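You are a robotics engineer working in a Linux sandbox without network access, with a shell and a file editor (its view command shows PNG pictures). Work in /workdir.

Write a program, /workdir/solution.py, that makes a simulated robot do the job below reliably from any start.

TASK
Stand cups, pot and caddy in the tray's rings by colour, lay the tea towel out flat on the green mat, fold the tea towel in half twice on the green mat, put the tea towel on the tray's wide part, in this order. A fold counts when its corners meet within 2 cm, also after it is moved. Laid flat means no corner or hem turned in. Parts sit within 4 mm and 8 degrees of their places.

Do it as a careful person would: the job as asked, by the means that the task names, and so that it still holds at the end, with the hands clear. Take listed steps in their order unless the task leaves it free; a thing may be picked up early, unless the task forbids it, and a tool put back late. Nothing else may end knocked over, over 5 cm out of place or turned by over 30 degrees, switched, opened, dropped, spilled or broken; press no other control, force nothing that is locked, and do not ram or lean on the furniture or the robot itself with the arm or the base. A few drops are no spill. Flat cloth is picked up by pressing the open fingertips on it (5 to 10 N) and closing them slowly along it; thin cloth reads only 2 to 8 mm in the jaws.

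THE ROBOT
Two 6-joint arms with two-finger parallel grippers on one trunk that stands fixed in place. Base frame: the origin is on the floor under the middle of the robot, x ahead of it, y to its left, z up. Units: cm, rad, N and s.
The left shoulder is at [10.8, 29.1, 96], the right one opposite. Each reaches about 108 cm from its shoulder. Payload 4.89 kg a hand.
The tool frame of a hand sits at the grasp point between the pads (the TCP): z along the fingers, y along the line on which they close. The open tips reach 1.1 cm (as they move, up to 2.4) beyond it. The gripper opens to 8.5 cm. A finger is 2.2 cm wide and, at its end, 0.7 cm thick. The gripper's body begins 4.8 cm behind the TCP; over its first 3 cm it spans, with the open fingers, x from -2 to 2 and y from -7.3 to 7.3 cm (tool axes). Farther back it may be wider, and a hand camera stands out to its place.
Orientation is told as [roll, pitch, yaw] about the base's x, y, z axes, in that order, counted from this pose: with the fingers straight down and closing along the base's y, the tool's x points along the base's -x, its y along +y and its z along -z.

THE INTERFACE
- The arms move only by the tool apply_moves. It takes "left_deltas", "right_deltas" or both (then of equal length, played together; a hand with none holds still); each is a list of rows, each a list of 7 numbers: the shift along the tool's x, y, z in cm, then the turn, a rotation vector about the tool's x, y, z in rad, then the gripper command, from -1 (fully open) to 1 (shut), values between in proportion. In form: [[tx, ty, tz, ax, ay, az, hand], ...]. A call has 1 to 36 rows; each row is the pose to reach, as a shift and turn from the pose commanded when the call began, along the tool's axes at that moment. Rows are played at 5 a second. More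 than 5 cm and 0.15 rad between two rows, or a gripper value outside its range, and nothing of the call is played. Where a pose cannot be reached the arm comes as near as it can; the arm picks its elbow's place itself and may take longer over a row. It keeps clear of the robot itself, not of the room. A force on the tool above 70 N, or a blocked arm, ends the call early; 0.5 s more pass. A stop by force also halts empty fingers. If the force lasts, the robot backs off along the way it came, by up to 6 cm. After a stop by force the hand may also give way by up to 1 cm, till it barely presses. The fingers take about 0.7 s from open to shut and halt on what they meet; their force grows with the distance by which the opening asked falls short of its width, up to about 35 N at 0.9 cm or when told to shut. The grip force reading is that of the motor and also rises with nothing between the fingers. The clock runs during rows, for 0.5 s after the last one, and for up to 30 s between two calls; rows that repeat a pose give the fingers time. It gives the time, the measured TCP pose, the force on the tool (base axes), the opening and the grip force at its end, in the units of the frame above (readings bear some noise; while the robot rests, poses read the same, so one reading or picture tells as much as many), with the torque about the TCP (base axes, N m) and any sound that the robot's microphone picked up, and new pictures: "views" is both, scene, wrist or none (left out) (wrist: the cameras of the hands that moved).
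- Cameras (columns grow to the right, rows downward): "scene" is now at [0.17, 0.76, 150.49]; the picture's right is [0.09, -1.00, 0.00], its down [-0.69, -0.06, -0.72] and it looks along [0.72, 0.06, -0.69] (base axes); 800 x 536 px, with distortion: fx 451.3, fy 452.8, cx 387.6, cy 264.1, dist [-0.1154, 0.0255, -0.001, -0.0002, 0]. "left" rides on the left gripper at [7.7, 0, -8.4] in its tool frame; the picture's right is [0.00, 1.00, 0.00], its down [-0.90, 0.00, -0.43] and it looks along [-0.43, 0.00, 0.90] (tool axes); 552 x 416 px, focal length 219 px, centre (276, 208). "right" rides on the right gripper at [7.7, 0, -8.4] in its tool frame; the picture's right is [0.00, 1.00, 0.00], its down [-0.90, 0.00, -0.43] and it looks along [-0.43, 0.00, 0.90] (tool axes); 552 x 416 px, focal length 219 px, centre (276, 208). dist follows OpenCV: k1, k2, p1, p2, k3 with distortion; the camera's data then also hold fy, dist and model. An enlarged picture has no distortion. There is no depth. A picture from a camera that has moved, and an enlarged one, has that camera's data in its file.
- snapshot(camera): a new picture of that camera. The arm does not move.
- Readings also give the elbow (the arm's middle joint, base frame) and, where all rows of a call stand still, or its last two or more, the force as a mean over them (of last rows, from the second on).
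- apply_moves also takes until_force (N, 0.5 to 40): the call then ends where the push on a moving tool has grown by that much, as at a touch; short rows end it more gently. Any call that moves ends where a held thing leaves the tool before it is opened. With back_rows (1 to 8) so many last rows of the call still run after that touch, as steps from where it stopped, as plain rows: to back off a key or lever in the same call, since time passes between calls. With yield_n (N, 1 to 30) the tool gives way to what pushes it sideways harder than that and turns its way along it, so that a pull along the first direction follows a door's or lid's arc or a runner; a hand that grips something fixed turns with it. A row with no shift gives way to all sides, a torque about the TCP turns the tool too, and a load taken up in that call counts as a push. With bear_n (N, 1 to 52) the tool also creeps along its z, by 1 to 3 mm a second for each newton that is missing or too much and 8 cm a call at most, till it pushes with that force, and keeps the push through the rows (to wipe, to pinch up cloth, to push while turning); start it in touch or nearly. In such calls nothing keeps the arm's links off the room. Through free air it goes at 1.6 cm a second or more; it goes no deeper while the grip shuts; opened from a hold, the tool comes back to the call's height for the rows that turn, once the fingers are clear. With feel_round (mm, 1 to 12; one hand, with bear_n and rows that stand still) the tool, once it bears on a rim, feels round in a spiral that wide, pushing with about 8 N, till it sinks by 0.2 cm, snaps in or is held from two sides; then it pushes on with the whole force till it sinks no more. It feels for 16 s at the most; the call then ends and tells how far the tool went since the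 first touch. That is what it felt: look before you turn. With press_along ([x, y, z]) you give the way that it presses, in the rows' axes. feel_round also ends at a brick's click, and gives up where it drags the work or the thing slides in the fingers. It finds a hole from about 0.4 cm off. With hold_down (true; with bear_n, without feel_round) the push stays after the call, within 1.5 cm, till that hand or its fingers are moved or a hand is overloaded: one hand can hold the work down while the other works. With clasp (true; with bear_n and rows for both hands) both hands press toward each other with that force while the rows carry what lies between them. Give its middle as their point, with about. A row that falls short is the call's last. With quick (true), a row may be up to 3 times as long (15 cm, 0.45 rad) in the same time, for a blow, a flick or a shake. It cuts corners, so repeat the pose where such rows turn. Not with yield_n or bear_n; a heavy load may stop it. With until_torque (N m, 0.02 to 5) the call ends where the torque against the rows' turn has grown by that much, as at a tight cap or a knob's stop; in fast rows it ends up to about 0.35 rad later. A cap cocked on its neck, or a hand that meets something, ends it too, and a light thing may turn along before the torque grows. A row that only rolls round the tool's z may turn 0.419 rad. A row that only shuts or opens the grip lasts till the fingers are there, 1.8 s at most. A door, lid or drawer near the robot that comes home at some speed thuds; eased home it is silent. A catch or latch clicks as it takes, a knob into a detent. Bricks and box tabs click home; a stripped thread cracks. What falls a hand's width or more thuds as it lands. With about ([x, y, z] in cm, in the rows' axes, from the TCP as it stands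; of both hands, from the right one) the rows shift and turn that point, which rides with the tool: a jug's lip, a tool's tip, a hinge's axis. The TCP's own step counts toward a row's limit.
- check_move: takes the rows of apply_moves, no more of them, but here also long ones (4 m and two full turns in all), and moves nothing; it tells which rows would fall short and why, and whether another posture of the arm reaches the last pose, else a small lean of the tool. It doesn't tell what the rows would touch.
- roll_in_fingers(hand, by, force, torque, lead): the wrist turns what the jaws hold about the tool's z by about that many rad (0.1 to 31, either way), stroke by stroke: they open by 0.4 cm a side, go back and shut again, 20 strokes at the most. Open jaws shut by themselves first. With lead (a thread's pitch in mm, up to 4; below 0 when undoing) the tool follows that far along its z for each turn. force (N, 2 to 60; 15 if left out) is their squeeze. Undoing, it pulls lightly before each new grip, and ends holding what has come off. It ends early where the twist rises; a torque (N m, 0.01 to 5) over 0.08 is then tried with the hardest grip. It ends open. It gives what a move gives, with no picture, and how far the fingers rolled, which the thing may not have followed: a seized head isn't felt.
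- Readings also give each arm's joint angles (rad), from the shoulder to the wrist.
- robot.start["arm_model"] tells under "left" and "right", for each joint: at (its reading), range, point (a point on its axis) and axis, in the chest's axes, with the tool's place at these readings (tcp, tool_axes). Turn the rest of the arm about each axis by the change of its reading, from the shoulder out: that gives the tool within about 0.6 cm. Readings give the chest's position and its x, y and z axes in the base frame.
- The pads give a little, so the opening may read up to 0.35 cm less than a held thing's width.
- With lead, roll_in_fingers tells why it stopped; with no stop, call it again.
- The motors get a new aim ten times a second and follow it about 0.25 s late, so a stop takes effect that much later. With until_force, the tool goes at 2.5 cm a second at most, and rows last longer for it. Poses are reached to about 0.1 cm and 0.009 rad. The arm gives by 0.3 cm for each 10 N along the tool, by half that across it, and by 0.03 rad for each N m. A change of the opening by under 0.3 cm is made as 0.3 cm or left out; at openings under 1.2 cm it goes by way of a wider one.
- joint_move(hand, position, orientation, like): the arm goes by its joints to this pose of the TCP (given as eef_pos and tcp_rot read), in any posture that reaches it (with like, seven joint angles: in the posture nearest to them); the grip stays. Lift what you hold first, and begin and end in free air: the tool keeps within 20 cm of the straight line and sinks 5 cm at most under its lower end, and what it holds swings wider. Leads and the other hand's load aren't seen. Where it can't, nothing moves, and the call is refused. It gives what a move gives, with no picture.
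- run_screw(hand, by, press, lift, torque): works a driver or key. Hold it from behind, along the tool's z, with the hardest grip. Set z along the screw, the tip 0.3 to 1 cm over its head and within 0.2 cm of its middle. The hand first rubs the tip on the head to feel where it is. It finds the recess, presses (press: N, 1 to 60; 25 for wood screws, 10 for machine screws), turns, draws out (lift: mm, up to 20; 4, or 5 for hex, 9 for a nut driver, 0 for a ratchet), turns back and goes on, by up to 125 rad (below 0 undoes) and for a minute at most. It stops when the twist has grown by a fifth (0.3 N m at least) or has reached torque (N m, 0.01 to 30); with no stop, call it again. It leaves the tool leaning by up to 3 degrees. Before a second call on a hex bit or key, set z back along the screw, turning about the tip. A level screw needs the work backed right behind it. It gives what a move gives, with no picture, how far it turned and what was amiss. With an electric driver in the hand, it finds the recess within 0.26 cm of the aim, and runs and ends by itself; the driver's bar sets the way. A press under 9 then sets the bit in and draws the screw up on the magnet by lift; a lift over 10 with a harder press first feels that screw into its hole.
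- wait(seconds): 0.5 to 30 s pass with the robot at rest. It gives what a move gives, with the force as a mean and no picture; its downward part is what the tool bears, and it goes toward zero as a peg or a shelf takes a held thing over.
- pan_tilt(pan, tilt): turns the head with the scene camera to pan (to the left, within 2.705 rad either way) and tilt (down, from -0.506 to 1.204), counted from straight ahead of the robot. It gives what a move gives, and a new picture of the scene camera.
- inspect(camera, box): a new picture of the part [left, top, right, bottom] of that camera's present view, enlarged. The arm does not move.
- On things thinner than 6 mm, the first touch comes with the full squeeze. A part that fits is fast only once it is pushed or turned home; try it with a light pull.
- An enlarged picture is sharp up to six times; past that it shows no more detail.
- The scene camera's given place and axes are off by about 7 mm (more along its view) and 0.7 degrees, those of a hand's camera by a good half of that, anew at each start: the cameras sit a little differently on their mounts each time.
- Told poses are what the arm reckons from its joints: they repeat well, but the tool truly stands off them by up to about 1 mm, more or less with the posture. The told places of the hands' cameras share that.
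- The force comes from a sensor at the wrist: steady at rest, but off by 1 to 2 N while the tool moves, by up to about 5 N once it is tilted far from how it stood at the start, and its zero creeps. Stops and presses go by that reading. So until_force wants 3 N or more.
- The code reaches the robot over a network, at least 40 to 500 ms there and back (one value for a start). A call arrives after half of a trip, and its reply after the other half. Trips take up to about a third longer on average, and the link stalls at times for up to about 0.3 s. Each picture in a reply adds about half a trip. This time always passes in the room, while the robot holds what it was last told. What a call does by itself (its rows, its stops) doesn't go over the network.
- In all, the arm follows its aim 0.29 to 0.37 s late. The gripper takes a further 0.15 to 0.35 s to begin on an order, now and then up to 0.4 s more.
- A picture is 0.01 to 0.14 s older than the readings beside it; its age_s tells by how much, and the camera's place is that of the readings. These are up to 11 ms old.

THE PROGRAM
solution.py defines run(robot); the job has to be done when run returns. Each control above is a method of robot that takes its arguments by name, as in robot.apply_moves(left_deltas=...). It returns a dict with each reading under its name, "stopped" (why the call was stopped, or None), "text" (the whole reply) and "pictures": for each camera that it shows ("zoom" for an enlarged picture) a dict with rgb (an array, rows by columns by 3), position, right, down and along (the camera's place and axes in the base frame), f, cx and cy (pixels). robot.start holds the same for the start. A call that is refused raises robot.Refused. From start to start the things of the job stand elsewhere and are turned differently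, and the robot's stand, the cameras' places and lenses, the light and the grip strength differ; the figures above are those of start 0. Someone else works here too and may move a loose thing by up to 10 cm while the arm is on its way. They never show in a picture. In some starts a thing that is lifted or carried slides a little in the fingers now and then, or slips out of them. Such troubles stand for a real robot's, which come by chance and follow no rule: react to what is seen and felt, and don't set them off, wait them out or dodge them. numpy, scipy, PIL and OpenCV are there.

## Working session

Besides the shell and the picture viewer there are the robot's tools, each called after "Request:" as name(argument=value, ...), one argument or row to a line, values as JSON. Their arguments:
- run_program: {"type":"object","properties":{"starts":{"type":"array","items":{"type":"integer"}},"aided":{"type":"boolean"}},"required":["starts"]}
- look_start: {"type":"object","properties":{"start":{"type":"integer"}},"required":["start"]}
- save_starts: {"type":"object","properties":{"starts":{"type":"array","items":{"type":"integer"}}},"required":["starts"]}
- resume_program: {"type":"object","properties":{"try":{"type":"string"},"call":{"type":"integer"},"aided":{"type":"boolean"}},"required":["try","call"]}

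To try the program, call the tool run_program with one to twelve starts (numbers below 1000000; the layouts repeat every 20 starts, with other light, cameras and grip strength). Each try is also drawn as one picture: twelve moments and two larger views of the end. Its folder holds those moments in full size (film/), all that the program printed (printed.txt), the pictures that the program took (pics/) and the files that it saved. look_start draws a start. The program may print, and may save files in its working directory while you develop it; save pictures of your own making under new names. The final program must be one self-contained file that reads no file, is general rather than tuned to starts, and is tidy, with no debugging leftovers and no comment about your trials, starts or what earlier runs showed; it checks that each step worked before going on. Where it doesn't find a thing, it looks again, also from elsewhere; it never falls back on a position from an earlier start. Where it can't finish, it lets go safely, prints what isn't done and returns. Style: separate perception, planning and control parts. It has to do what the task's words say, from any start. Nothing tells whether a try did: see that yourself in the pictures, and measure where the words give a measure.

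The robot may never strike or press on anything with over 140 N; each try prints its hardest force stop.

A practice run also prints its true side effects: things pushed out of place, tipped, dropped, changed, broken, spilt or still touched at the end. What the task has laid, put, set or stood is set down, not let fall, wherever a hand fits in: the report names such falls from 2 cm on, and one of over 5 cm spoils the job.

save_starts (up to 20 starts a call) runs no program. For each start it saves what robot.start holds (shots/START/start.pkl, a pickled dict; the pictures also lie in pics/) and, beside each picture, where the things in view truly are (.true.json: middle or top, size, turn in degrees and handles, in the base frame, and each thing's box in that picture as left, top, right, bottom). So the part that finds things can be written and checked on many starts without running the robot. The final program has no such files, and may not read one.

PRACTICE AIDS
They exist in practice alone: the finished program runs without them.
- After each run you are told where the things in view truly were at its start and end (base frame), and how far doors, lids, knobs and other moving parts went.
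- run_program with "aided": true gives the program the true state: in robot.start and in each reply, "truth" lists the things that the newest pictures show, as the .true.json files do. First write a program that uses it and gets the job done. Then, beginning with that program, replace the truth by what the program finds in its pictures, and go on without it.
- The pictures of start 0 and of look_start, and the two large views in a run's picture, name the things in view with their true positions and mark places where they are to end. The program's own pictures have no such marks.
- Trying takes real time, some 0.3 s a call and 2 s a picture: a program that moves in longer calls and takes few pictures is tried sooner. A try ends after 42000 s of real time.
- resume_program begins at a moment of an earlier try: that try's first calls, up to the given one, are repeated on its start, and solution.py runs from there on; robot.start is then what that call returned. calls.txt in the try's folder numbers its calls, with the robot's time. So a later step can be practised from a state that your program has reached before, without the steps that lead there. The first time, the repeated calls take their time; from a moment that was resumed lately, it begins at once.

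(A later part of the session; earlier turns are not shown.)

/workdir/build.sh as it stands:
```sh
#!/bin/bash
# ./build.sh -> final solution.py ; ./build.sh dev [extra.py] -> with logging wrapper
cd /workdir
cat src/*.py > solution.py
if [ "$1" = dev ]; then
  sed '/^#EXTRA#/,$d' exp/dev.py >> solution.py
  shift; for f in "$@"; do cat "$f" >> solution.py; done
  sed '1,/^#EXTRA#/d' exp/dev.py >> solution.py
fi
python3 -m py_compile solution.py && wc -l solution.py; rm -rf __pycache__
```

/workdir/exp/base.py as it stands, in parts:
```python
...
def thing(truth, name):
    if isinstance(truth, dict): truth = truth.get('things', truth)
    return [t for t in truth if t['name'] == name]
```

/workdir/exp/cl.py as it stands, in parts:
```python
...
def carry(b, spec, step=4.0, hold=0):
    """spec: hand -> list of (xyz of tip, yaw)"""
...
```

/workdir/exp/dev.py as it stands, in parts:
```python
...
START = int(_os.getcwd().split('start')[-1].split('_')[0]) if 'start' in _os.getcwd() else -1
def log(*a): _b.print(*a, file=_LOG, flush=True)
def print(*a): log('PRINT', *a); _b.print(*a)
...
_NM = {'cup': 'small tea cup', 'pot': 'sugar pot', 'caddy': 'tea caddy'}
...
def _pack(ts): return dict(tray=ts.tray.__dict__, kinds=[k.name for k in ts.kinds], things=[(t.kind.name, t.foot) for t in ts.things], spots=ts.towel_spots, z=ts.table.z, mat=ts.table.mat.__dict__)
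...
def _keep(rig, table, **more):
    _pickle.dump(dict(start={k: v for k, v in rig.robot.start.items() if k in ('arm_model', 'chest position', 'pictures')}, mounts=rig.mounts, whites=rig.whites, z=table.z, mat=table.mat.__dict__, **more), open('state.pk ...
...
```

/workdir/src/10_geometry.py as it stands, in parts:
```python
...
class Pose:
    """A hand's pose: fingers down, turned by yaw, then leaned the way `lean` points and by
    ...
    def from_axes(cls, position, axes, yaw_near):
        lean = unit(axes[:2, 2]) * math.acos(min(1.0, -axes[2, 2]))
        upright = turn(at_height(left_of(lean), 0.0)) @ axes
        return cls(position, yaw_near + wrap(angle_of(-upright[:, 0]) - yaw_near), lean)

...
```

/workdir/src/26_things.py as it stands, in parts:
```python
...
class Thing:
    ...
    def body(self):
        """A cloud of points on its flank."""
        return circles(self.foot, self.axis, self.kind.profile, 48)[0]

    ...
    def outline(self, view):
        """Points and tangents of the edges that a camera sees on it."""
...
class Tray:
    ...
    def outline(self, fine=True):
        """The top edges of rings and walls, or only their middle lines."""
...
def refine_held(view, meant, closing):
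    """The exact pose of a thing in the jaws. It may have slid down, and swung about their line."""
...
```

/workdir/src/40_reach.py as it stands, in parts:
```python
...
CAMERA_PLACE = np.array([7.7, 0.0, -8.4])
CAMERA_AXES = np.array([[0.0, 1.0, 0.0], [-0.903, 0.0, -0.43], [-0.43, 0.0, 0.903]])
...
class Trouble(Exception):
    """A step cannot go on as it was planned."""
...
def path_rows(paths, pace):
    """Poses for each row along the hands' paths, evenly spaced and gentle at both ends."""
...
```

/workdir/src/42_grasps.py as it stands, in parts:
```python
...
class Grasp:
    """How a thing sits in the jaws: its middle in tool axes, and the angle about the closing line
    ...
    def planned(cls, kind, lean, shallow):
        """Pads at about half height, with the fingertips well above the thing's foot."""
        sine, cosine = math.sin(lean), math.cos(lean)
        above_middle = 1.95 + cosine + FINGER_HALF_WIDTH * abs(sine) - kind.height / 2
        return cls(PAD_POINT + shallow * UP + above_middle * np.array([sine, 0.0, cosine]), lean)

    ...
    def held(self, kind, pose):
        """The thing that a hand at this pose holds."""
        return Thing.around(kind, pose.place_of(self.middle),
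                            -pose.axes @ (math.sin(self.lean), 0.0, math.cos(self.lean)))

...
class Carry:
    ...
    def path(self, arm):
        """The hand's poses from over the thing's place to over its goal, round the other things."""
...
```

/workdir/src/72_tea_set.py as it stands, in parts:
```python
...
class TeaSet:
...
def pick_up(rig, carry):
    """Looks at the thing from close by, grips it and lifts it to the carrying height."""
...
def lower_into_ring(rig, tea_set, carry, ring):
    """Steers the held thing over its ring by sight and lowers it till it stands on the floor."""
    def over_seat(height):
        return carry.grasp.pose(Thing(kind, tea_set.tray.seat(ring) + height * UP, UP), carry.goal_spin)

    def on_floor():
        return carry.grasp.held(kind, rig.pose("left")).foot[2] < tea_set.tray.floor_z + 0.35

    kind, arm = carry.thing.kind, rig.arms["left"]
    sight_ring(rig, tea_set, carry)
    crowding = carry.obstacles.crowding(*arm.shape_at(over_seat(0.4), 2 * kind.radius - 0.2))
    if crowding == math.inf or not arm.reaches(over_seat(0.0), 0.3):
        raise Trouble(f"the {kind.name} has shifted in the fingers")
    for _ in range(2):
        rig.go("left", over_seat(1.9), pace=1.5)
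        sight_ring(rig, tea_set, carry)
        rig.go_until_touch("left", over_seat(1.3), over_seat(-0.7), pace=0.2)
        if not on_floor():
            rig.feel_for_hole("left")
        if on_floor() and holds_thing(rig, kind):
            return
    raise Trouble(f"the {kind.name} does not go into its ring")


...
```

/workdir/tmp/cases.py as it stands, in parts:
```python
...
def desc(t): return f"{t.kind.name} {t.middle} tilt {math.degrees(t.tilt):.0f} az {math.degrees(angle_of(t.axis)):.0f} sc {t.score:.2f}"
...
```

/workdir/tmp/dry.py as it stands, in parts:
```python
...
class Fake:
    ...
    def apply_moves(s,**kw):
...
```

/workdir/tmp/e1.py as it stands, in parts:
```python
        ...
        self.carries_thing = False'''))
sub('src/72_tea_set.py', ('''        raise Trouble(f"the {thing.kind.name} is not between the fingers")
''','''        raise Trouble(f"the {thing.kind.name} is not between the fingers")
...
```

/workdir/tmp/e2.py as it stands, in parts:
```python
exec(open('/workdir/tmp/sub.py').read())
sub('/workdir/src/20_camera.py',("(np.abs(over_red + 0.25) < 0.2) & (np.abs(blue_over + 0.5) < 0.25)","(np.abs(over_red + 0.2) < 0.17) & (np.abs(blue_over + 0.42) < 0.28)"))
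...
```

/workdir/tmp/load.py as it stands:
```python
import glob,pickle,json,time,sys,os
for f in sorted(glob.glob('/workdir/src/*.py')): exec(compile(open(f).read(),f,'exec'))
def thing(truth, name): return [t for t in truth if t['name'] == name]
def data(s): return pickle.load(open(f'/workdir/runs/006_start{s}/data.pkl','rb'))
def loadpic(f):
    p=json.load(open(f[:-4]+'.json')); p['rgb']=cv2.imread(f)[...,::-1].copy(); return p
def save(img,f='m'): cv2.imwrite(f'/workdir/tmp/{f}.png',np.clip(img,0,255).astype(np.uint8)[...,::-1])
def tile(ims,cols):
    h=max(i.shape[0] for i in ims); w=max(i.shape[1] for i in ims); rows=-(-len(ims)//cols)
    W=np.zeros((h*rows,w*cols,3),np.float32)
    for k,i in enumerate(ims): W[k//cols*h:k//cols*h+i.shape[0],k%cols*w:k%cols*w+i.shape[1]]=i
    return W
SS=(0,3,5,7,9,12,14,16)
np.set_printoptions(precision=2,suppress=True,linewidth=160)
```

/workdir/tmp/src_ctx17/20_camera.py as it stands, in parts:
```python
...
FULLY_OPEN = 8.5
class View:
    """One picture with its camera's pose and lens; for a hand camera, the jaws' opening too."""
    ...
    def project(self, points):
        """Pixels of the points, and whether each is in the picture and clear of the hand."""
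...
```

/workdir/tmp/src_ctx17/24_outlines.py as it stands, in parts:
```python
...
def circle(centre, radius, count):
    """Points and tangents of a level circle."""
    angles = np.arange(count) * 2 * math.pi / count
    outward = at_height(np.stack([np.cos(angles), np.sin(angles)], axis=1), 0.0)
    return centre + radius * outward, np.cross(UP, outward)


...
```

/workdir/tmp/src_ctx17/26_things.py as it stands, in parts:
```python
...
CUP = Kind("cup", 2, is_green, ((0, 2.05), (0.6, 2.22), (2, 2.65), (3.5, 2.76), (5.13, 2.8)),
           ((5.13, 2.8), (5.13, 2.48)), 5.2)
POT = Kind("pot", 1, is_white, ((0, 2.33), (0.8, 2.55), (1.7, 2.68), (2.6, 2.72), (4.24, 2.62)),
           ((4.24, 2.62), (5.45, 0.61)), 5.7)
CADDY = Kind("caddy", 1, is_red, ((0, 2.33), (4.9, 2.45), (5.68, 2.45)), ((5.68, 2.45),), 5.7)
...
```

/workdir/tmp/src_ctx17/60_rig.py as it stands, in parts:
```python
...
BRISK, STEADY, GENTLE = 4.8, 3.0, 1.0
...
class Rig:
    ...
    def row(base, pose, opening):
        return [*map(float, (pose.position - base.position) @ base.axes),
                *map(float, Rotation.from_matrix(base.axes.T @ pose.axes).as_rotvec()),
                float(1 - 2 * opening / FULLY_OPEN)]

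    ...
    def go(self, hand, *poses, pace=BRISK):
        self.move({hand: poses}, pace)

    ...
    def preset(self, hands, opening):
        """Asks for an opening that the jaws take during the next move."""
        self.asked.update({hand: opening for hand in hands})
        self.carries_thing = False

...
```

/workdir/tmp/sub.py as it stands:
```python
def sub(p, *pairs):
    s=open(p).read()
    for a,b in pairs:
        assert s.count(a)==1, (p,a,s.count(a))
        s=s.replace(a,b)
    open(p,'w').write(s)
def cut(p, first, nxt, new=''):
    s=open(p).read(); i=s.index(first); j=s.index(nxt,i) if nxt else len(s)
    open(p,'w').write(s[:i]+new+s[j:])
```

```bash
cd /workdir; cat > tmp/t89.py <<'E'
exec(open('/workdir/tmp/cases.py').read())
C=pickle.load(open('/workdir/tmp/cal2.pkl','rb')); fo='041_start79'; z,mat,W,M=C[fo]; ims=[]
fs=sorted(glob.glob(f'/workdir/runs/{fo}/pics/*left.png'))
for f in fs:
    n=int(os.path.basename(f)[:3])
    if not 30<n<100: continue
    p=loadpic(f); A=np.array([p['right'],p['down'],p['along']]); axes=(np.linalg.inv(CAMERA_AXES)@A).T; pos=np.array(p['position'])-axes@CAMERA_PLACE
    pose=Pose.from_axes(pos,axes,0.0)
    if not (pos[2]<84 and 76<pos[0]<81 and pos[1]>22): continue
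    kind=CUP if pos[1]<35 else POT if pos[1]<41 else CADDY
    v=View(p,M['left'],W['left'],2*kind.radius-0.1); meant=Grasp.planned(kind,0.0,0.0).held(kind,pose)
    t0=time.time(); h=refine_held(v,meant,pose.axes[:,1]); print(n,pos,desc(h),'low %.1f'%h.body[:,2].min(),h.middle-meant.middle,'%.1fs'%(time.time()-t0))
    im=np.ascontiguousarray(p['rgb'].copy())
    for q in v.project(h.outline(v)[0])[0]: cv2.circle(im,(int(q[0]),int(q[1])),1,(255,0,255),-1)
    ims.append(im[60:,100:452])
save(tile(ims,5))
E
python3 tmp/t89.py
```

```text
42 [78.98 25.2  83.19] cup [78.96 25.23 81.53] tilt 1 az -63 sc 0.57 low 78.9 [-0.    0.01 -0.41] 0.3s
45 [78.89 25.28 78.5 ] cup [78.91 25.24 77.05] tilt 1 az -148 sc 0.61 low 74.4 [-0.   -0.06 -0.21] 0.2s
59 [78.51 32.04 83.12] cup [79.4  30.75 79.61] tilt 45 az 125 sc 0.84 low 76.3 [ 0.89 -1.28 -2.26] 0.2s
61 [78.28 32.12 78.96] cup [78.98 31.14 76.11] tilt 40 az 126 sc 0.90 low 72.8 [ 0.68 -1.   -1.6 ] 0.2s
66 [78.45 31.84 79.74] cup [79.25 30.62 77.25] tilt 49 az 124 sc 0.85 low 74.0 [ 0.81 -1.2  -1.24] 0.2s
80 [78.2  38.28 83.1 ] pot [78.17 38.25 81.84] tilt 1 az 160 sc 0.71 low 78.9 [-0.04 -0.03 -0.27] 0.2s
82 [78.38 37.24 78.58] pot [78.37 37.2  77.31] tilt 1 az 150 sc 0.73 low 74.4 [-0.04 -0.03 -0.27] 0.2s
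94 [77.8  44.16 83.23] caddy [77.74 44.11 81.91] tilt 1 az 175 sc 0.67 low 79.0 [-0.08 -0.06 -0.32] 0.2s
97 [77.78 44.13 78.64] caddy [77.83 44.15 77.31] tilt 1 az 168 sc 0.73 low 74.4 [ 0.03  0.02 -0.33] 0.2s
```

View /workdir/tmp/m.png

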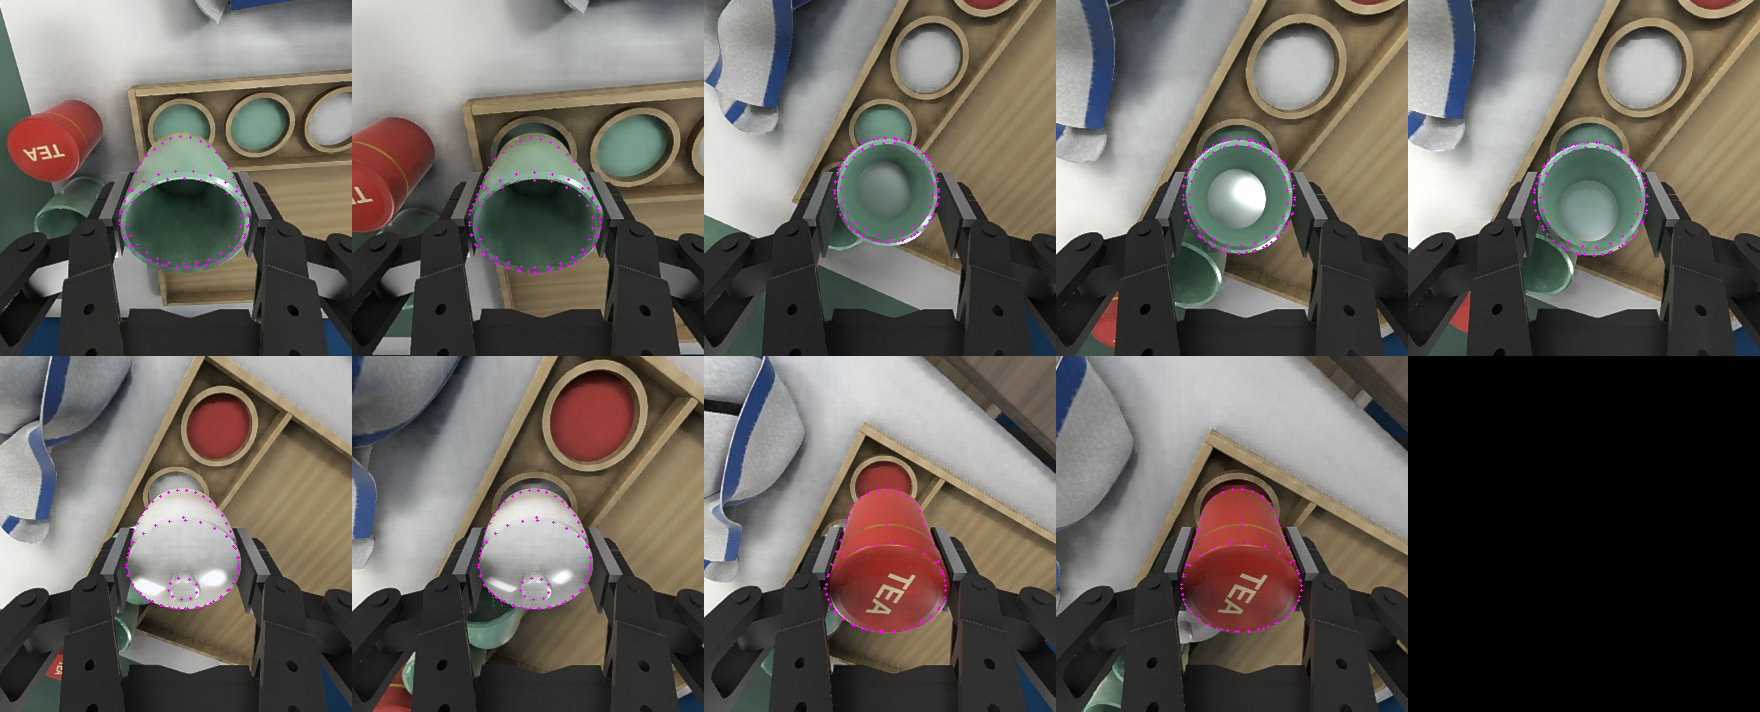

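```bash
cd /workdir; python3 - <<'E'
exec(open('tmp/sub.py').read())
sub('src/72_tea_set.py',("""rig.go("left", over_seat(1.9), pace=1.5)""","""rig.go("left", over_seat(6.0), over_seat(1.9), pace=1.5)"""))
E
cat > exp/w1.py <<'E'
# things only, with deliberate drops in the carry
CAP[0] = 2000
_rng = np.random.default_rng(START); _drops = [3]; _co = carry_out
def carry_out(rig, carry, lower):
    if _drops[0] and carry.thing.tilt < 0.1 and _rng.random() < 0.6:
        _drops[0] -= 1; pick_up(rig, carry)
        rows = path_rows({'left': [rig.pose('left'), *carry.path(rig.arms['left'])[1:]]}, STEADY)['left']
        k = max(0, int(_rng.uniform(0.3, 1.1) * len(rows)) - 2); base = rig.pose('left'); w = rig.asked['left']; rows += rows[-1:] * 3
        rig.reply = rig.robot.apply_moves(left_deltas=[rig.row(base, p, w if i < k else w + 1.8) for i, p in enumerate(rows[:k + 4])]); rig.preset(['left'], FULLY_OPEN)
        raise Trouble('dev: DROP ' + carry.thing.kind.name)
    return _co(rig, carry, lower)
def fold_onto_tray(rig, table, tea_set):
    _keep(rig, table, tea_set=_pack(tea_set)); log('THINGS DONE', [(x['name'], x['centre'], x['tilt']) for x in TRUTH['all'] if x['name'] in _NM.values()])
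_sts = seat_tea_set
def seat_tea_set(rig, table, tea_set=None):
    return tea_set or _sts(rig, table)
E
./build.sh dev exp/w1.py
```

```text
3076 solution.py
```

Request:
run_program(
  starts=[60,61,62,63,64,66,68,72,74,75,77,78],
  aided=true,
)

```text
start 60: the program ran to its end; ended at 608 s after 194 calls; force stops 0; side effects: none; picture: runs/042_start60/film.png
truly, at the start (base frame, cm): tea tray middle [95.0, 37.6, 73.0], turned -90.0 degrees; small tea cup middle [75.8, 15.7, 74.6], turned 102.0 degrees; small tea cup middle [94.4, 15.8, 74.6], turned -115.0 degrees; sugar pot middle [66.0, 18.6, 74.8], turned -113.0 degrees; tea caddy middle [85.2, 15.7, 74.8], turned 167.0 degrees; tea towel middle [72.8, 36.7, 73.8], its own corners [[71.5, 49.4, 72.2], [67.0, 41.7, 72.1], [78.2, 22.4, 72.1], [68.9, 30.4, 74.0]], 19% lying open; green mat top [89.0, -15.2, 72.0], turned -90.0 degrees; tray's wide part top [95.0, 33.8, 72.6], turned -90.0 degrees; microfibre cloth middle [70.1, 82.9, 74.3], its own corners [[52.4, 98.7, 74.3], [54.5, 66.4, 74.3], [86.8, 67.8, 74.4], [84.7, 100.0, 74.3]], 100% lying open
truly, at the end (base frame, cm): tea tray middle [95.0, 37.5, 73.0], turned -90.0 degrees; small tea cup middle [91.8, 47.6, 75.2], turned 100.0 degrees; small tea cup middle [85.1, 47.8, 75.2], turned 126.0 degrees; sugar pot middle [98.5, 47.6, 75.4], turned -113.0 degrees; tea caddy middle [105.2, 47.5, 75.4], turned 35.0 degrees; tea towel middle [72.8, 36.7, 73.8], its own corners [[71.5, 49.4, 72.2], [67.0, 41.7, 72.1], [78.2, 22.4, 72.1], [68.9, 30.4, 74.0]], 19% lying open; green mat top [89.0, -15.2, 72.0], turned -90.0 degrees; tray's wide part top [95.0, 33.8, 72.6], turned -90.0 degrees; folded yellow t-shirt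 middle [73.8, -61.4, 75.1], turned 1.0 degrees; folded yellow t-shirt middle [73.5, -61.6, 73.0], turned -1.0 degrees; microfibre cloth middle [70.3, 83.0, 74.3], its own corners [[52.4, 98.4, 74.3], [55.2, 66.2, 74.3], [87.2, 68.3, 74.4], [84.6, 100.4, 74.3]], 100% lying open
Looking again: dev: DROP caddy.
Looking again: dev: DROP cup.
Looking again: an arm fell short of a pose.
Looking again: dev: DROP cup.
Done.

start 61: the program ran to its end; ended at 175 s after 80 calls; force stops 0; side effects: none; picture: runs/042_start61/film.png
truly, at the start (base frame, cm): tea tray middle [89.1, 35.4, 73.0], turned -1.0 degrees; small tea cup middle [64.2, 16.4, 74.6], turned -98.0 degrees; small tea cup middle [93.2, 15.1, 74.6], turned 136.0 degrees; sugar pot middle [53.0, 20.7, 74.8], turned 40.0 degrees; tea caddy middle [80.2, 15.9, 74.8], turned 12.0 degrees; tea towel middle [62.6, 38.7, 73.8], its own corners [[67.2, 50.2, 72.1], [59.4, 44.7, 72.1], [65.4, 24.5, 72.1], [63.4, 33.5, 75.0]], 22% lying open; green mat top [79.0, -15.2, 72.0], turned -90.0 degrees; tray's wide part top [92.9, 35.3, 72.6], turned -1.0 degrees
truly, at the end (base frame, cm): tea tray middle [89.1, 35.4, 73.0], turned -1.0 degrees; small tea cup middle [78.3, 25.1, 75.7], turned -109.0 degrees; small tea cup middle [78.9, 32.1, 75.2], turned 136.0 degrees; sugar pot middle [79.1, 38.9, 75.4], turned 39.0 degrees; tea caddy middle [79.0, 45.8, 75.4], turned 14.0 degrees; tea towel middle [62.6, 38.7, 73.8], its own corners [[67.2, 50.2, 72.1], [59.4, 44.7, 72.1], [65.4, 24.5, 72.1], [63.4, 33.5, 75.0]], 22% lying open; green mat top [79.0, -15.2, 72.0], turned -90.0 degrees; tray's wide part top [92.9, 35.3, 72.6], turned -1.0 degrees; folded yellow t-shirt middle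 [63.8, -61.4, 75.1], turned 1.0 degrees; folded yellow t-shirt middle [63.5, -61.6, 73.0], turned -1.0 degrees; microfibre cloth middle [60.1, 82.9, 74.3], its own corners [[42.4, 98.7, 74.3], [44.5, 66.4, 74.3], [76.8, 67.8, 74.4], [74.7, 100.0, 74.3]], 100% lying open
Looking again: dev: DROP cup.
Looking again: dev: DROP caddy.
Done.

start 62: the program ran to its end; ended at 310 s after 118 calls; force stops 0; side effects: none; picture: runs/042_start62/film.png
truly, at the start (base frame, cm): tea tray middle [94.6, 36.7, 73.0], turned -1.0 degrees; small tea cup middle [65.4, 13.2, 74.6], turned 105.0 degrees; small tea cup middle [90.3, 16.1, 74.6], turned -85.0 degrees; sugar pot middle [59.0, 22.5, 74.8], turned 96.0 degrees; tea caddy middle [74.7, 17.9, 74.8], turned -87.0 degrees; tea towel middle [71.5, 35.4, 74.0], its own corners [[70.4, 47.9, 72.1], [65.5, 40.0, 72.1], [78.4, 23.5, 72.1], [79.6, 26.5, 72.1]], 21% lying open; green mat top [84.0, -15.2, 72.0], turned -90.0 degrees; tray's wide part top [98.3, 36.6, 72.6], turned -1.0 degrees
truly, at the end (base frame, cm): tea tray middle [94.6, 36.7, 73.0], turned -1.0 degrees; small tea cup middle [84.2, 26.7, 75.2], turned 105.0 degrees; small tea cup middle [84.3, 33.5, 75.2], turned -84.0 degrees; sugar pot middle [84.6, 40.4, 75.4], turned 96.0 degrees; tea caddy middle [84.8, 47.1, 75.4], turned 61.0 degrees; tea towel middle [71.3, 35.4, 73.9], its own corners [[69.4, 48.7, 72.4], [65.3, 40.0, 72.1], [78.4, 23.5, 72.1], [79.7, 26.4, 72.1]], 22% lying open; green mat top [84.0, -15.2, 72.0], turned -90.0 degrees; tray's wide part top [98.3, 36.6, 72.6], turned -1.0 degrees; folded yellow t-shirt middle [68.8, -61.4, 75.1], turned 1.0 degrees; folded yellow t-shirt middle [68.5, -61.6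, 73.0], turned -1.0 degrees; microfibre cloth middle [65.1, 82.9, 74.3], its own corners [[47.4, 98.7, 74.3], [49.5, 66.4, 74.3], [81.8, 67.8, 74.4], [79.7, 100.0, 74.3]], 100% lying open
Looking again: no pot was found within reach.
Looking again: dev: DROP caddy.
Done.

start 63: the program ran to its end; ended at 410 s after 151 calls; force stops 0; side effects: none; picture: runs/042_start63/film.png
truly, at the start (base frame, cm): tea tray middle [90.5, 37.1, 73.0], turned 92.0 degrees; small tea cup middle [60.5, 14.2, 74.6], turned -172.0 degrees; small tea cup middle [93.8, 12.9, 74.6], turned 128.0 degrees; sugar pot middle [55.6, 24.3, 74.8], turned 93.0 degrees; tea caddy middle [71.9, 14.7, 74.8], turned -165.0 degrees; tea towel middle [59.7, 38.3, 74.0], its own corners [[57.7, 50.1, 72.1], [54.4, 41.3, 72.1], [66.4, 24.8, 72.3], [54.9, 34.2, 73.0]], 19% lying open; green mat top [79.0, -15.2, 72.0], turned -90.0 degrees; tray's wide part top [90.3, 40.8, 72.6], turned 92.0 degrees
truly, at the end (base frame, cm): tea tray middle [90.5, 37.1, 73.0], turned 92.0 degrees; small tea cup middle [94.2, 27.1, 75.2], turned 158.0 degrees; small tea cup middle [101.0, 27.3, 75.2], turned 127.0 degrees; sugar pot middle [87.3, 26.9, 75.4], turned 95.0 degrees; tea caddy middle [80.6, 26.6, 75.4], turned -154.0 degrees; tea towel middle [59.7, 38.2, 74.0], its own corners [[57.6, 50.2, 72.1], [54.4, 41.3, 72.1], [66.1, 24.4, 72.1], [54.9, 34.2, 73.0]], 20% lying open; green mat top [79.0, -15.2, 72.0], turned -90.0 degrees; tray's wide part top [90.3, 40.8, 72.6], turned 92.0 degrees; folded yellow t-shirt middle [63.8, -61.4, 75.1], turned 1.0 degrees; folded yellow t-shirt middle [63.5, -61.6, 73.0], turned -1.0 degrees; microfibre cloth middle [60.1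, 82.9, 74.3], its own corners [[42.4, 98.7, 74.3], [44.5, 66.4, 74.3], [76.8, 67.8, 74.4], [74.7, 100.0, 74.3]], 100% lying open
Looking again: dev: DROP cup.
Looking again: dev: DROP cup.
Looking again: dev: DROP pot.
Looking again: the caddy is not between the fingers.
Done.

start 64: the program ran to its end; ended at 532 s after 165 calls; force stops 0; side effects: none; picture: runs/042_start64/film.png
truly, at the start (base frame, cm): tea tray middle [97.4, 35.9, 73.0], turned 99.0 degrees; small tea cup middle [72.5, 15.6, 74.6], turned -98.0 degrees; small tea cup middle [93.8, 13.4, 74.6], turned -34.0 degrees; sugar pot middle [64.0, 17.7, 74.8], turned -11.0 degrees; tea caddy middle [82.2, 13.4, 74.8], turned -108.0 degrees; tea towel middle [71.1, 36.2, 73.9], its own corners [[69.7, 48.0, 72.1], [64.6, 40.0, 72.1], [78.0, 22.4, 72.1], [80.3, 28.3, 72.1]], 22% lying open; green mat top [89.0, -15.2, 72.0], turned -90.0 degrees; tray's wide part top [96.8, 39.6, 72.6], turned 99.0 degrees; microfibre cloth middle [70.1, 82.9, 74.3], its own corners [[52.4, 98.7, 74.3], [54.5, 66.4, 74.3], [86.8, 67.8, 74.4], [84.7, 100.0, 74.3]], 100% lying open
truly, at the end (base frame, cm): tea tray middle [97.6, 35.9, 73.0], turned 100.0 degrees; small tea cup middle [102.8, 26.6, 75.2], turned 1.0 degrees; small tea cup middle [109.2, 27.7, 75.2], turned -15.0 degrees; sugar pot middle [95.9, 25.3, 75.4], turned -9.0 degrees; tea caddy middle [89.3, 24.2, 75.4], turned -115.0 degrees; tea towel middle [71.1, 36.2, 73.9], its own corners [[69.7, 48.0, 72.1], [64.6, 40.0, 72.1], [78.0, 22.4, 72.1], [80.3, 28.3, 72.1]], 22% lying open; green mat top [89.0, -15.2, 72.0], turned -90.0 degrees; tray's wide part top [96.9, 39.6, 72.6], turned 100.0 degrees; folded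 yellow t-shirt middle [73.8, -61.4, 75.1], turned 1.0 degrees; folded yellow t-shirt middle [73.5, -61.6, 73.0], turned -1.0 degrees; microfibre cloth middle [70.1, 82.9, 74.3], its own corners [[52.4, 98.7, 74.3], [54.5, 66.4, 74.3], [86.8, 67.8, 74.4], [84.7, 100.0, 74.3]], 100% lying open
Looking again: dev: DROP cup.
Looking again: stopped in row 6 (left hand): the held thing left the tool; the commanded pose is now the measured one.
Looking again: dev: DROP pot.
Done.

start 66: the program ran to its end; ended at 413 s after 153 calls; force stops 0; side effects: none; picture: runs/042_start66/film.png
truly, at the start (base frame, cm): tea tray middle [92.4, 31.1, 73.0], turned 1.0 degrees; small tea cup middle [70.0, 8.7, 74.6], turned -1.0 degrees; small tea cup middle [93.9, 9.4, 74.6], turned 107.0 degrees; sugar pot middle [60.5, 14.8, 74.8], turned -98.0 degrees; tea caddy middle [82.8, 8.3, 74.8], turned 103.0 degrees; tea towel middle [63.6, 31.8, 74.1], its own corners [[62.6, 43.2, 72.1], [58.3, 35.9, 72.1], [71.6, 18.7, 72.1], [59.8, 24.8, 74.5]], 20% lying open; green mat top [84.0, -20.2, 72.0], turned -90.0 degrees; tray's wide part top [96.1, 31.2, 72.6], turned 1.0 degrees
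truly, at the end (base frame, cm): tea tray middle [92.4, 31.1, 73.0], turned 1.0 degrees; small tea cup middle [82.4, 20.7, 75.2], turned -1.0 degrees; small tea cup middle [82.3, 27.5, 75.2], turned 108.0 degrees; sugar pot middle [82.2, 34.4, 75.4], turned -23.0 degrees; tea caddy middle [82.0, 41.2, 75.4], turned -9.0 degrees; tea towel middle [63.1, 32.0, 73.7], its own corners [[62.5, 43.3, 72.1], [57.8, 36.4, 72.1], [71.9, 19.3, 72.2], [59.1, 24.0, 74.0]], 21% lying open; green mat top [84.0, -20.2, 72.0], turned -90.0 degrees; tray's wide part top [96.1, 31.2, 72.6], turned 1.0 degrees; microfibre cloth middle [65.1, 77.9, 74.3], its own corners [[47.4, 93.7, 74.3], [49.5, 61.4, 74.3], [81.8, 62.8, 74.4], [79.7, 95.0, 74.3]], 100% lying open; folded yellow t-shirt middle [68.8, -66.4, 75.1], turned 1.0 degrees; folded yellow t-shirt middle [68.5, -66.6, 73.0], turned -1.0 degrees
Looking again: dev: DROP pot.
Looking again: no pot was found within reach.
Looking again: dev: DROP caddy.
Done.

start 68: the program ran to its end; ended at 284 s after 117 calls; force stops 0; side effects: none; picture: runs/042_start68/film.png
truly, at the start (base frame, cm): tea tray middle [95.0, 36.5, 73.0], turned -2.0 degrees; small tea cup middle [70.3, 14.6, 74.6], turned -85.0 degrees; small tea cup middle [91.6, 15.4, 74.6], turned -61.0 degrees; sugar pot middle [62.1, 15.7, 74.8], turned -108.0 degrees; tea caddy middle [78.6, 16.0, 74.8], turned -102.0 degrees; tea towel middle [66.1, 34.8, 73.9], its own corners [[65.0, 47.8, 72.1], [60.9, 38.8, 72.1], [73.4, 20.2, 72.1], [62.1, 32.3, 73.1]], 21% lying open; green mat top [84.0, -15.2, 72.0], turned -90.0 degrees; tray's wide part top [98.8, 36.4, 72.6], turned -2.0 degrees
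truly, at the end (base frame, cm): tea tray middle [95.1, 36.5, 73.0], turned -2.0 degrees; small tea cup middle [84.7, 26.6, 75.2], turned -131.0 degrees; small tea cup middle [84.7, 33.5, 75.3], turned -61.0 degrees; sugar pot middle [85.0, 40.4, 75.4], turned -106.0 degrees; tea caddy middle [85.4, 47.1, 75.4], turned -102.0 degrees; tea towel middle [66.1, 34.7, 73.8], its own corners [[65.0, 47.8, 72.1], [60.9, 38.8, 72.1], [73.8, 20.5, 72.7], [60.2, 31.4, 72.2]], 23% lying open; green mat top [84.0, -15.2, 72.0], turned -90.0 degrees; tray's wide part top [98.8, 36.4, 72.6], turned -2.0 degrees; folded yellow t-shirt middle [68.8, -61.4, 75.1], turned 1.0 degrees; folded yellow t-shirt middle [68.5, -61.6, 73.0], turned -1.0 degrees; microfibre cloth middle [65.1, 82.9, 74.3], its own corners [[47.4, 98.7, 74.3], [49.5, 66.4, 74.3], [81.8, 67.8, 74.4], [79.7, 100.0, 74.3]], 100% lying open
Looking again: dev: DROP cup.
Looking again: stopped in row 7 (left hand): the held thing left the tool; the commanded pose is now the measured one.
Done.

start 72: the program ran to its end; ended at 512 s after 165 calls; force stops 0; side effects: none; picture: runs/042_start72/film.png
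truly, at the start (base frame, cm): tea tray middle [92.1, 35.1, 73.0], turned -174.0 degrees; small tea cup middle [71.8, 16.8, 74.6], turned -85.0 degrees; small tea cup middle [93.1, 14.6, 74.6], turned 79.0 degrees; sugar pot middle [61.6, 15.9, 74.8], turned -38.0 degrees; tea caddy middle [79.7, 14.8, 74.8], turned -91.0 degrees; tea towel middle [64.2, 35.3, 74.0], its own corners [[63.6, 48.1, 72.2], [58.5, 40.0, 72.1], [68.4, 21.0, 72.1], [63.8, 31.2, 76.1]], 19% lying open; green mat top [84.0, -15.2, 72.0], turned -90.0 degrees; tray's wide part top [88.4, 34.7, 72.6], turned -174.0 degrees
truly, at the end (base frame, cm): tea tray middle [92.1, 35.5, 73.0], turned -175.0 degrees; small tea cup middle [101.7, 39.9, 75.2], turned -84.0 degrees; small tea cup middle [101.2, 46.7, 75.2], turned 79.0 degrees; sugar pot middle [102.6, 33.1, 75.4], turned 54.0 degrees; tea caddy middle [103.2, 26.4, 75.4], turned 166.0 degrees; tea towel middle [64.2, 35.3, 74.0], its own corners [[63.6, 48.1, 72.2], [58.5, 40.0, 72.1], [68.4, 21.0, 72.1], [63.8, 31.2, 76.1]], 19% lying open; green mat top [84.0, -15.2, 72.0], turned -90.0 degrees; tray's wide part top [88.4, 35.1, 72.6], turned -175.0 degrees; folded yellow t-shirt middle [68.8, -61.4, 75.1], turned 1.0 degrees; folded yellow t-shirt middle [68.5, -61.6, 73.0], turned -1.0 degrees; microfibre cloth middle [65.1, 82.9, 74.3], its own corners [[47.4, 98.7, 74.3], [49.5, 66.4, 74.3], [81.8, 67.8, 74.4], [79.7, 100.0, 74.3]], 100% lying open
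Looking again: the caddy is no longer where it was.
Looking again: dev: DROP caddy.
Looking again: dev: DROP caddy.
Looking again: dev: DROP pot.
Looking again: the pot is not between the fingers.
Done.

start 74: the program ran to its end; ended at 760 s after 225 calls; force stops 0; side effects: none; picture: runs/042_start74/film.png
truly, at the start (base frame, cm): tea tray middle [97.4, 33.9, 73.0], turned -172.0 degrees; small tea cup middle [70.0, 8.6, 74.6], turned -100.0 degrees; small tea cup middle [100.8, 8.0, 74.6], turned -52.0 degrees; sugar pot middle [60.7, 8.7, 74.8], turned -104.0 degrees; tea caddy middle [83.4, 12.1, 74.8], turned -80.0 degrees; tea towel middle [64.4, 33.1, 74.2], its own corners [[65.9, 44.4, 72.1], [59.7, 38.7, 72.1], [69.9, 19.7, 72.2], [67.9, 27.8, 73.5]], 20% lying open; green mat top [84.0, -20.2, 72.0], turned -90.0 degrees; tray's wide part top [93.7, 33.4, 72.6], turned -172.0 degrees
truly, at the end (base frame, cm): tea tray middle [97.4, 34.0, 73.0], turned -172.0 degrees; small tea cup middle [107.1, 38.8, 75.2], turned -95.0 degrees; small tea cup middle [106.1, 45.4, 75.3], turned -163.0 degrees; sugar pot middle [107.8, 32.0, 75.4], turned 108.0 degrees; tea caddy middle [108.7, 25.3, 75.4], turned -53.0 degrees; tea towel middle [64.4, 33.1, 74.2], its own corners [[65.9, 44.4, 72.1], [59.7, 38.7, 72.1], [69.9, 19.7, 72.2], [67.9, 27.8, 73.5]], 20% lying open; green mat top [84.0, -20.2, 72.0], turned -90.0 degrees; tray's wide part top [93.7, 33.5, 72.6], turned -172.0 degrees; microfibre cloth middle [65.1, 77.9, 74.3], its own corners [[47.4, 93.7, 74.3], [49.5, 61.4, 74.3], [81.8, 62.8, 74.4], [79.7, 95.0, 74.3]], 100% lying open; folded yellow t-shirt middle [68.8, -66.4, 75.1], turned 1.0 degrees;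 folded yellow t-shirt middle [68.5, -66.6, 73.0], turned -1.0 degrees
Looking again: dev: DROP pot.
Looking again: dev: DROP cup.
Looking again: dev: DROP cup.
Done.

start 75: the program ran to its end; ended at 306 s after 117 calls; force stops 0; side effects: none; picture: runs/042_start75/film.png
truly, at the start (base frame, cm): tea tray middle [91.6, 26.4, 73.0], turned 3.0 degrees; small tea cup middle [70.6, 5.5, 74.6], turned -68.0 degrees; small tea cup middle [89.1, 4.9, 74.6], turned -69.0 degrees; sugar pot middle [60.0, 4.1, 74.8], turned -88.0 degrees; tea caddy middle [81.2, 6.3, 74.8], turned -90.0 degrees; tea towel middle [66.7, 28.5, 74.0], its own corners [[68.6, 39.7, 72.1], [62.7, 33.1, 72.1], [71.3, 13.9, 72.1], [61.3, 25.7, 74.1]], 20% lying open; green mat top [84.0, -25.2, 72.0], turned -90.0 degrees; tray's wide part top [95.4, 26.6, 72.6], turned 3.0 degrees; teapot lid middle [92.9, 65.3, 86.9], turned 110.0 degrees; teapot middle [93.0, 65.0, 79.9], turned 110.0 degrees
truly, at the end (base frame, cm): tea tray middle [91.6, 26.4, 73.0], turned 3.0 degrees; small tea cup middle [81.6, 22.6, 75.2], turned -37.0 degrees; small tea cup middle [81.9, 15.8, 75.2], turned -69.0 degrees; sugar pot middle [81.3, 29.4, 75.4], turned -87.0 degrees; tea caddy middle [81.1, 36.2, 75.4], turned -90.0 degrees; tea towel middle [66.7, 28.5, 74.0], its own corners [[68.6, 39.7, 72.1], [62.7, 33.1, 72.1], [71.3, 13.9, 72.1], [61.3, 25.7, 74.1]], 20% lying open; green mat top [84.0, -25.2, 72.0], turned -90.0 degrees; tray's wide part top [95.4, 26.6, 72.6], turned 3.0 degrees; microfibre cloth middle [65.1, 72.9, 74.3], its own corners [[47.4, 88.7, 74.3], [49.5, 56.4, 74.3], [81.8, 57.8, 74.4], [79.7, 90.0, 74.3]], 100% lying open; folded yellow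 t-shirt middle [68.8, -71.4, 75.1], turned 1.0 degrees; folded yellow t-shirt middle [68.5, -71.6, 73.0], turned -1.0 degrees
Looking again: stopped in row 6 (left hand): the held thing left the tool; the commanded pose is now the measured one.
Looking again: dev: DROP cup.
Done.

start 77: the program crashed; ended at 1094 s after 311 calls; force stops 0; side effects: none; picture: runs/042_start77/film.png
truly, at the start (base frame, cm): tea tray middle [95.8, 24.4, 73.0], turned -92.0 degrees; small tea cup middle [70.5, 5.3, 74.6], turned -90.0 degrees; small tea cup middle [90.5, 3.4, 74.6], turned -65.0 degrees; sugar pot middle [62.7, 5.6, 74.8], turned -92.0 degrees; tea caddy middle [81.2, 3.5, 74.8], turned 44.0 degrees; tea towel middle [63.9, 26.6, 74.1], its own corners [[61.7, 40.2, 72.1], [57.3, 31.6, 72.1], [70.2, 13.3, 72.2], [72.6, 16.9, 72.1]], 24% lying open; green mat top [84.0, -25.2, 72.0], turned -90.0 degrees; tray's wide part top [95.7, 20.7, 72.6], turned -92.0 degrees
truly, at the end (base frame, cm): tea tray middle [94.8, 25.0, 73.0], turned -91.0 degrees; small tea cup middle [93.3, 34.5, 75.9], turned -92.0 degrees; small tea cup middle [84.7, 35.3, 75.2], turned -67.0 degrees; sugar pot middle [98.6, 34.9, 75.4], turned -137.0 degrees; tea caddy middle [105.2, 34.9, 75.4], turned 36.0 degrees; tea towel middle [63.9, 26.6, 74.1], its own corners [[61.7, 40.2, 72.1], [57.3, 31.6, 72.1], [70.2, 13.3, 72.2], [72.6, 16.9, 72.1]], 24% lying open; green mat top [84.0, -25.2, 72.0], turned -90.0 degrees; tray's wide part top [94.7, 21.2, 72.6], turned -91.0 degrees; teapot middle [93.0, 65.0, 79.9], turned 110.0 degrees; folded yellow t-shirt middle [68.8, -71.4, 75.1], turned 1.0 degrees; folded yellow t-shirt middle [68.5, -71.6,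 73.0], turned -1.0 degrees
Looking again: dev: DROP pot.
Looking again: dev: DROP cup.
Looking again: dev: DROP cup.
Looking again: the pot does not go into its ring.
Looking again: the cup does not go into its ring.
DEV-EXC RuntimeError: dev time cap

start 78: the program ran to its end; ended at 739 s after 248 calls; force stops 0; side effects: none; picture: runs/042_start78/film.png
truly, at the start (base frame, cm): tea tray middle [95.4, 30.6, 73.0], turned 1.0 degrees; small tea cup middle [72.0, 12.6, 74.6], turned -98.0 degrees; small tea cup middle [87.4, 10.6, 74.6], turned 123.0 degrees; sugar pot middle [61.2, 9.8, 74.8], turned 152.0 degrees; tea caddy middle [79.2, 11.2, 74.8], turned -92.0 degrees; tea towel middle [65.8, 32.4, 74.0], its own corners [[61.7, 44.5, 72.1], [60.0, 34.9, 72.1], [75.4, 20.4, 72.1], [62.5, 26.0, 72.1]], 19% lying open; green mat top [84.0, -20.2, 72.0], turned -90.0 degrees; tray's wide part top [99.2, 30.7, 72.6], turned 1.0 degrees
truly, at the end (base frame, cm): tea tray middle [95.4, 30.6, 73.0], turned 1.0 degrees; small tea cup middle [85.4, 20.2, 75.2], turned -86.0 degrees; small tea cup middle [85.4, 27.2, 75.2], turned 63.0 degrees; sugar pot middle [85.3, 33.8, 75.4], turned 46.0 degrees; tea caddy middle [85.2, 40.8, 75.4], turned -92.0 degrees; tea towel middle [65.5, 32.5, 73.9], its own corners [[61.7, 44.2, 72.1], [60.0, 34.9, 72.1], [75.4, 20.5, 72.1], [62.4, 25.4, 72.1]], 18% lying open; green mat top [84.0, -20.2, 72.0], turned -90.0 degrees; tray's wide part top [99.2, 30.7, 72.6], turned 1.0 degrees; microfibre cloth middle [65.1, 77.9, 74.3], its own corners [[47.4, 93.7, 74.3], [49.5, 61.4, 74.3], [81.8, 62.8, 74.4], [79.7, 95.0, 74.3]], 100% lying open; folded yellow t-shirt middle [68.8, -66.4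, 75.1], turned 1.0 degrees; folded yellow t-shirt middle [68.5, -66.6, 73.0], turned -1.0 degrees
Looking again: dev: DROP cup.
Looking again: dev: DROP cup.
Looking again: dev: DROP pot.
Looking again: no pot was found within reach.
Looking again: no pot was found within reach.
Done.
```

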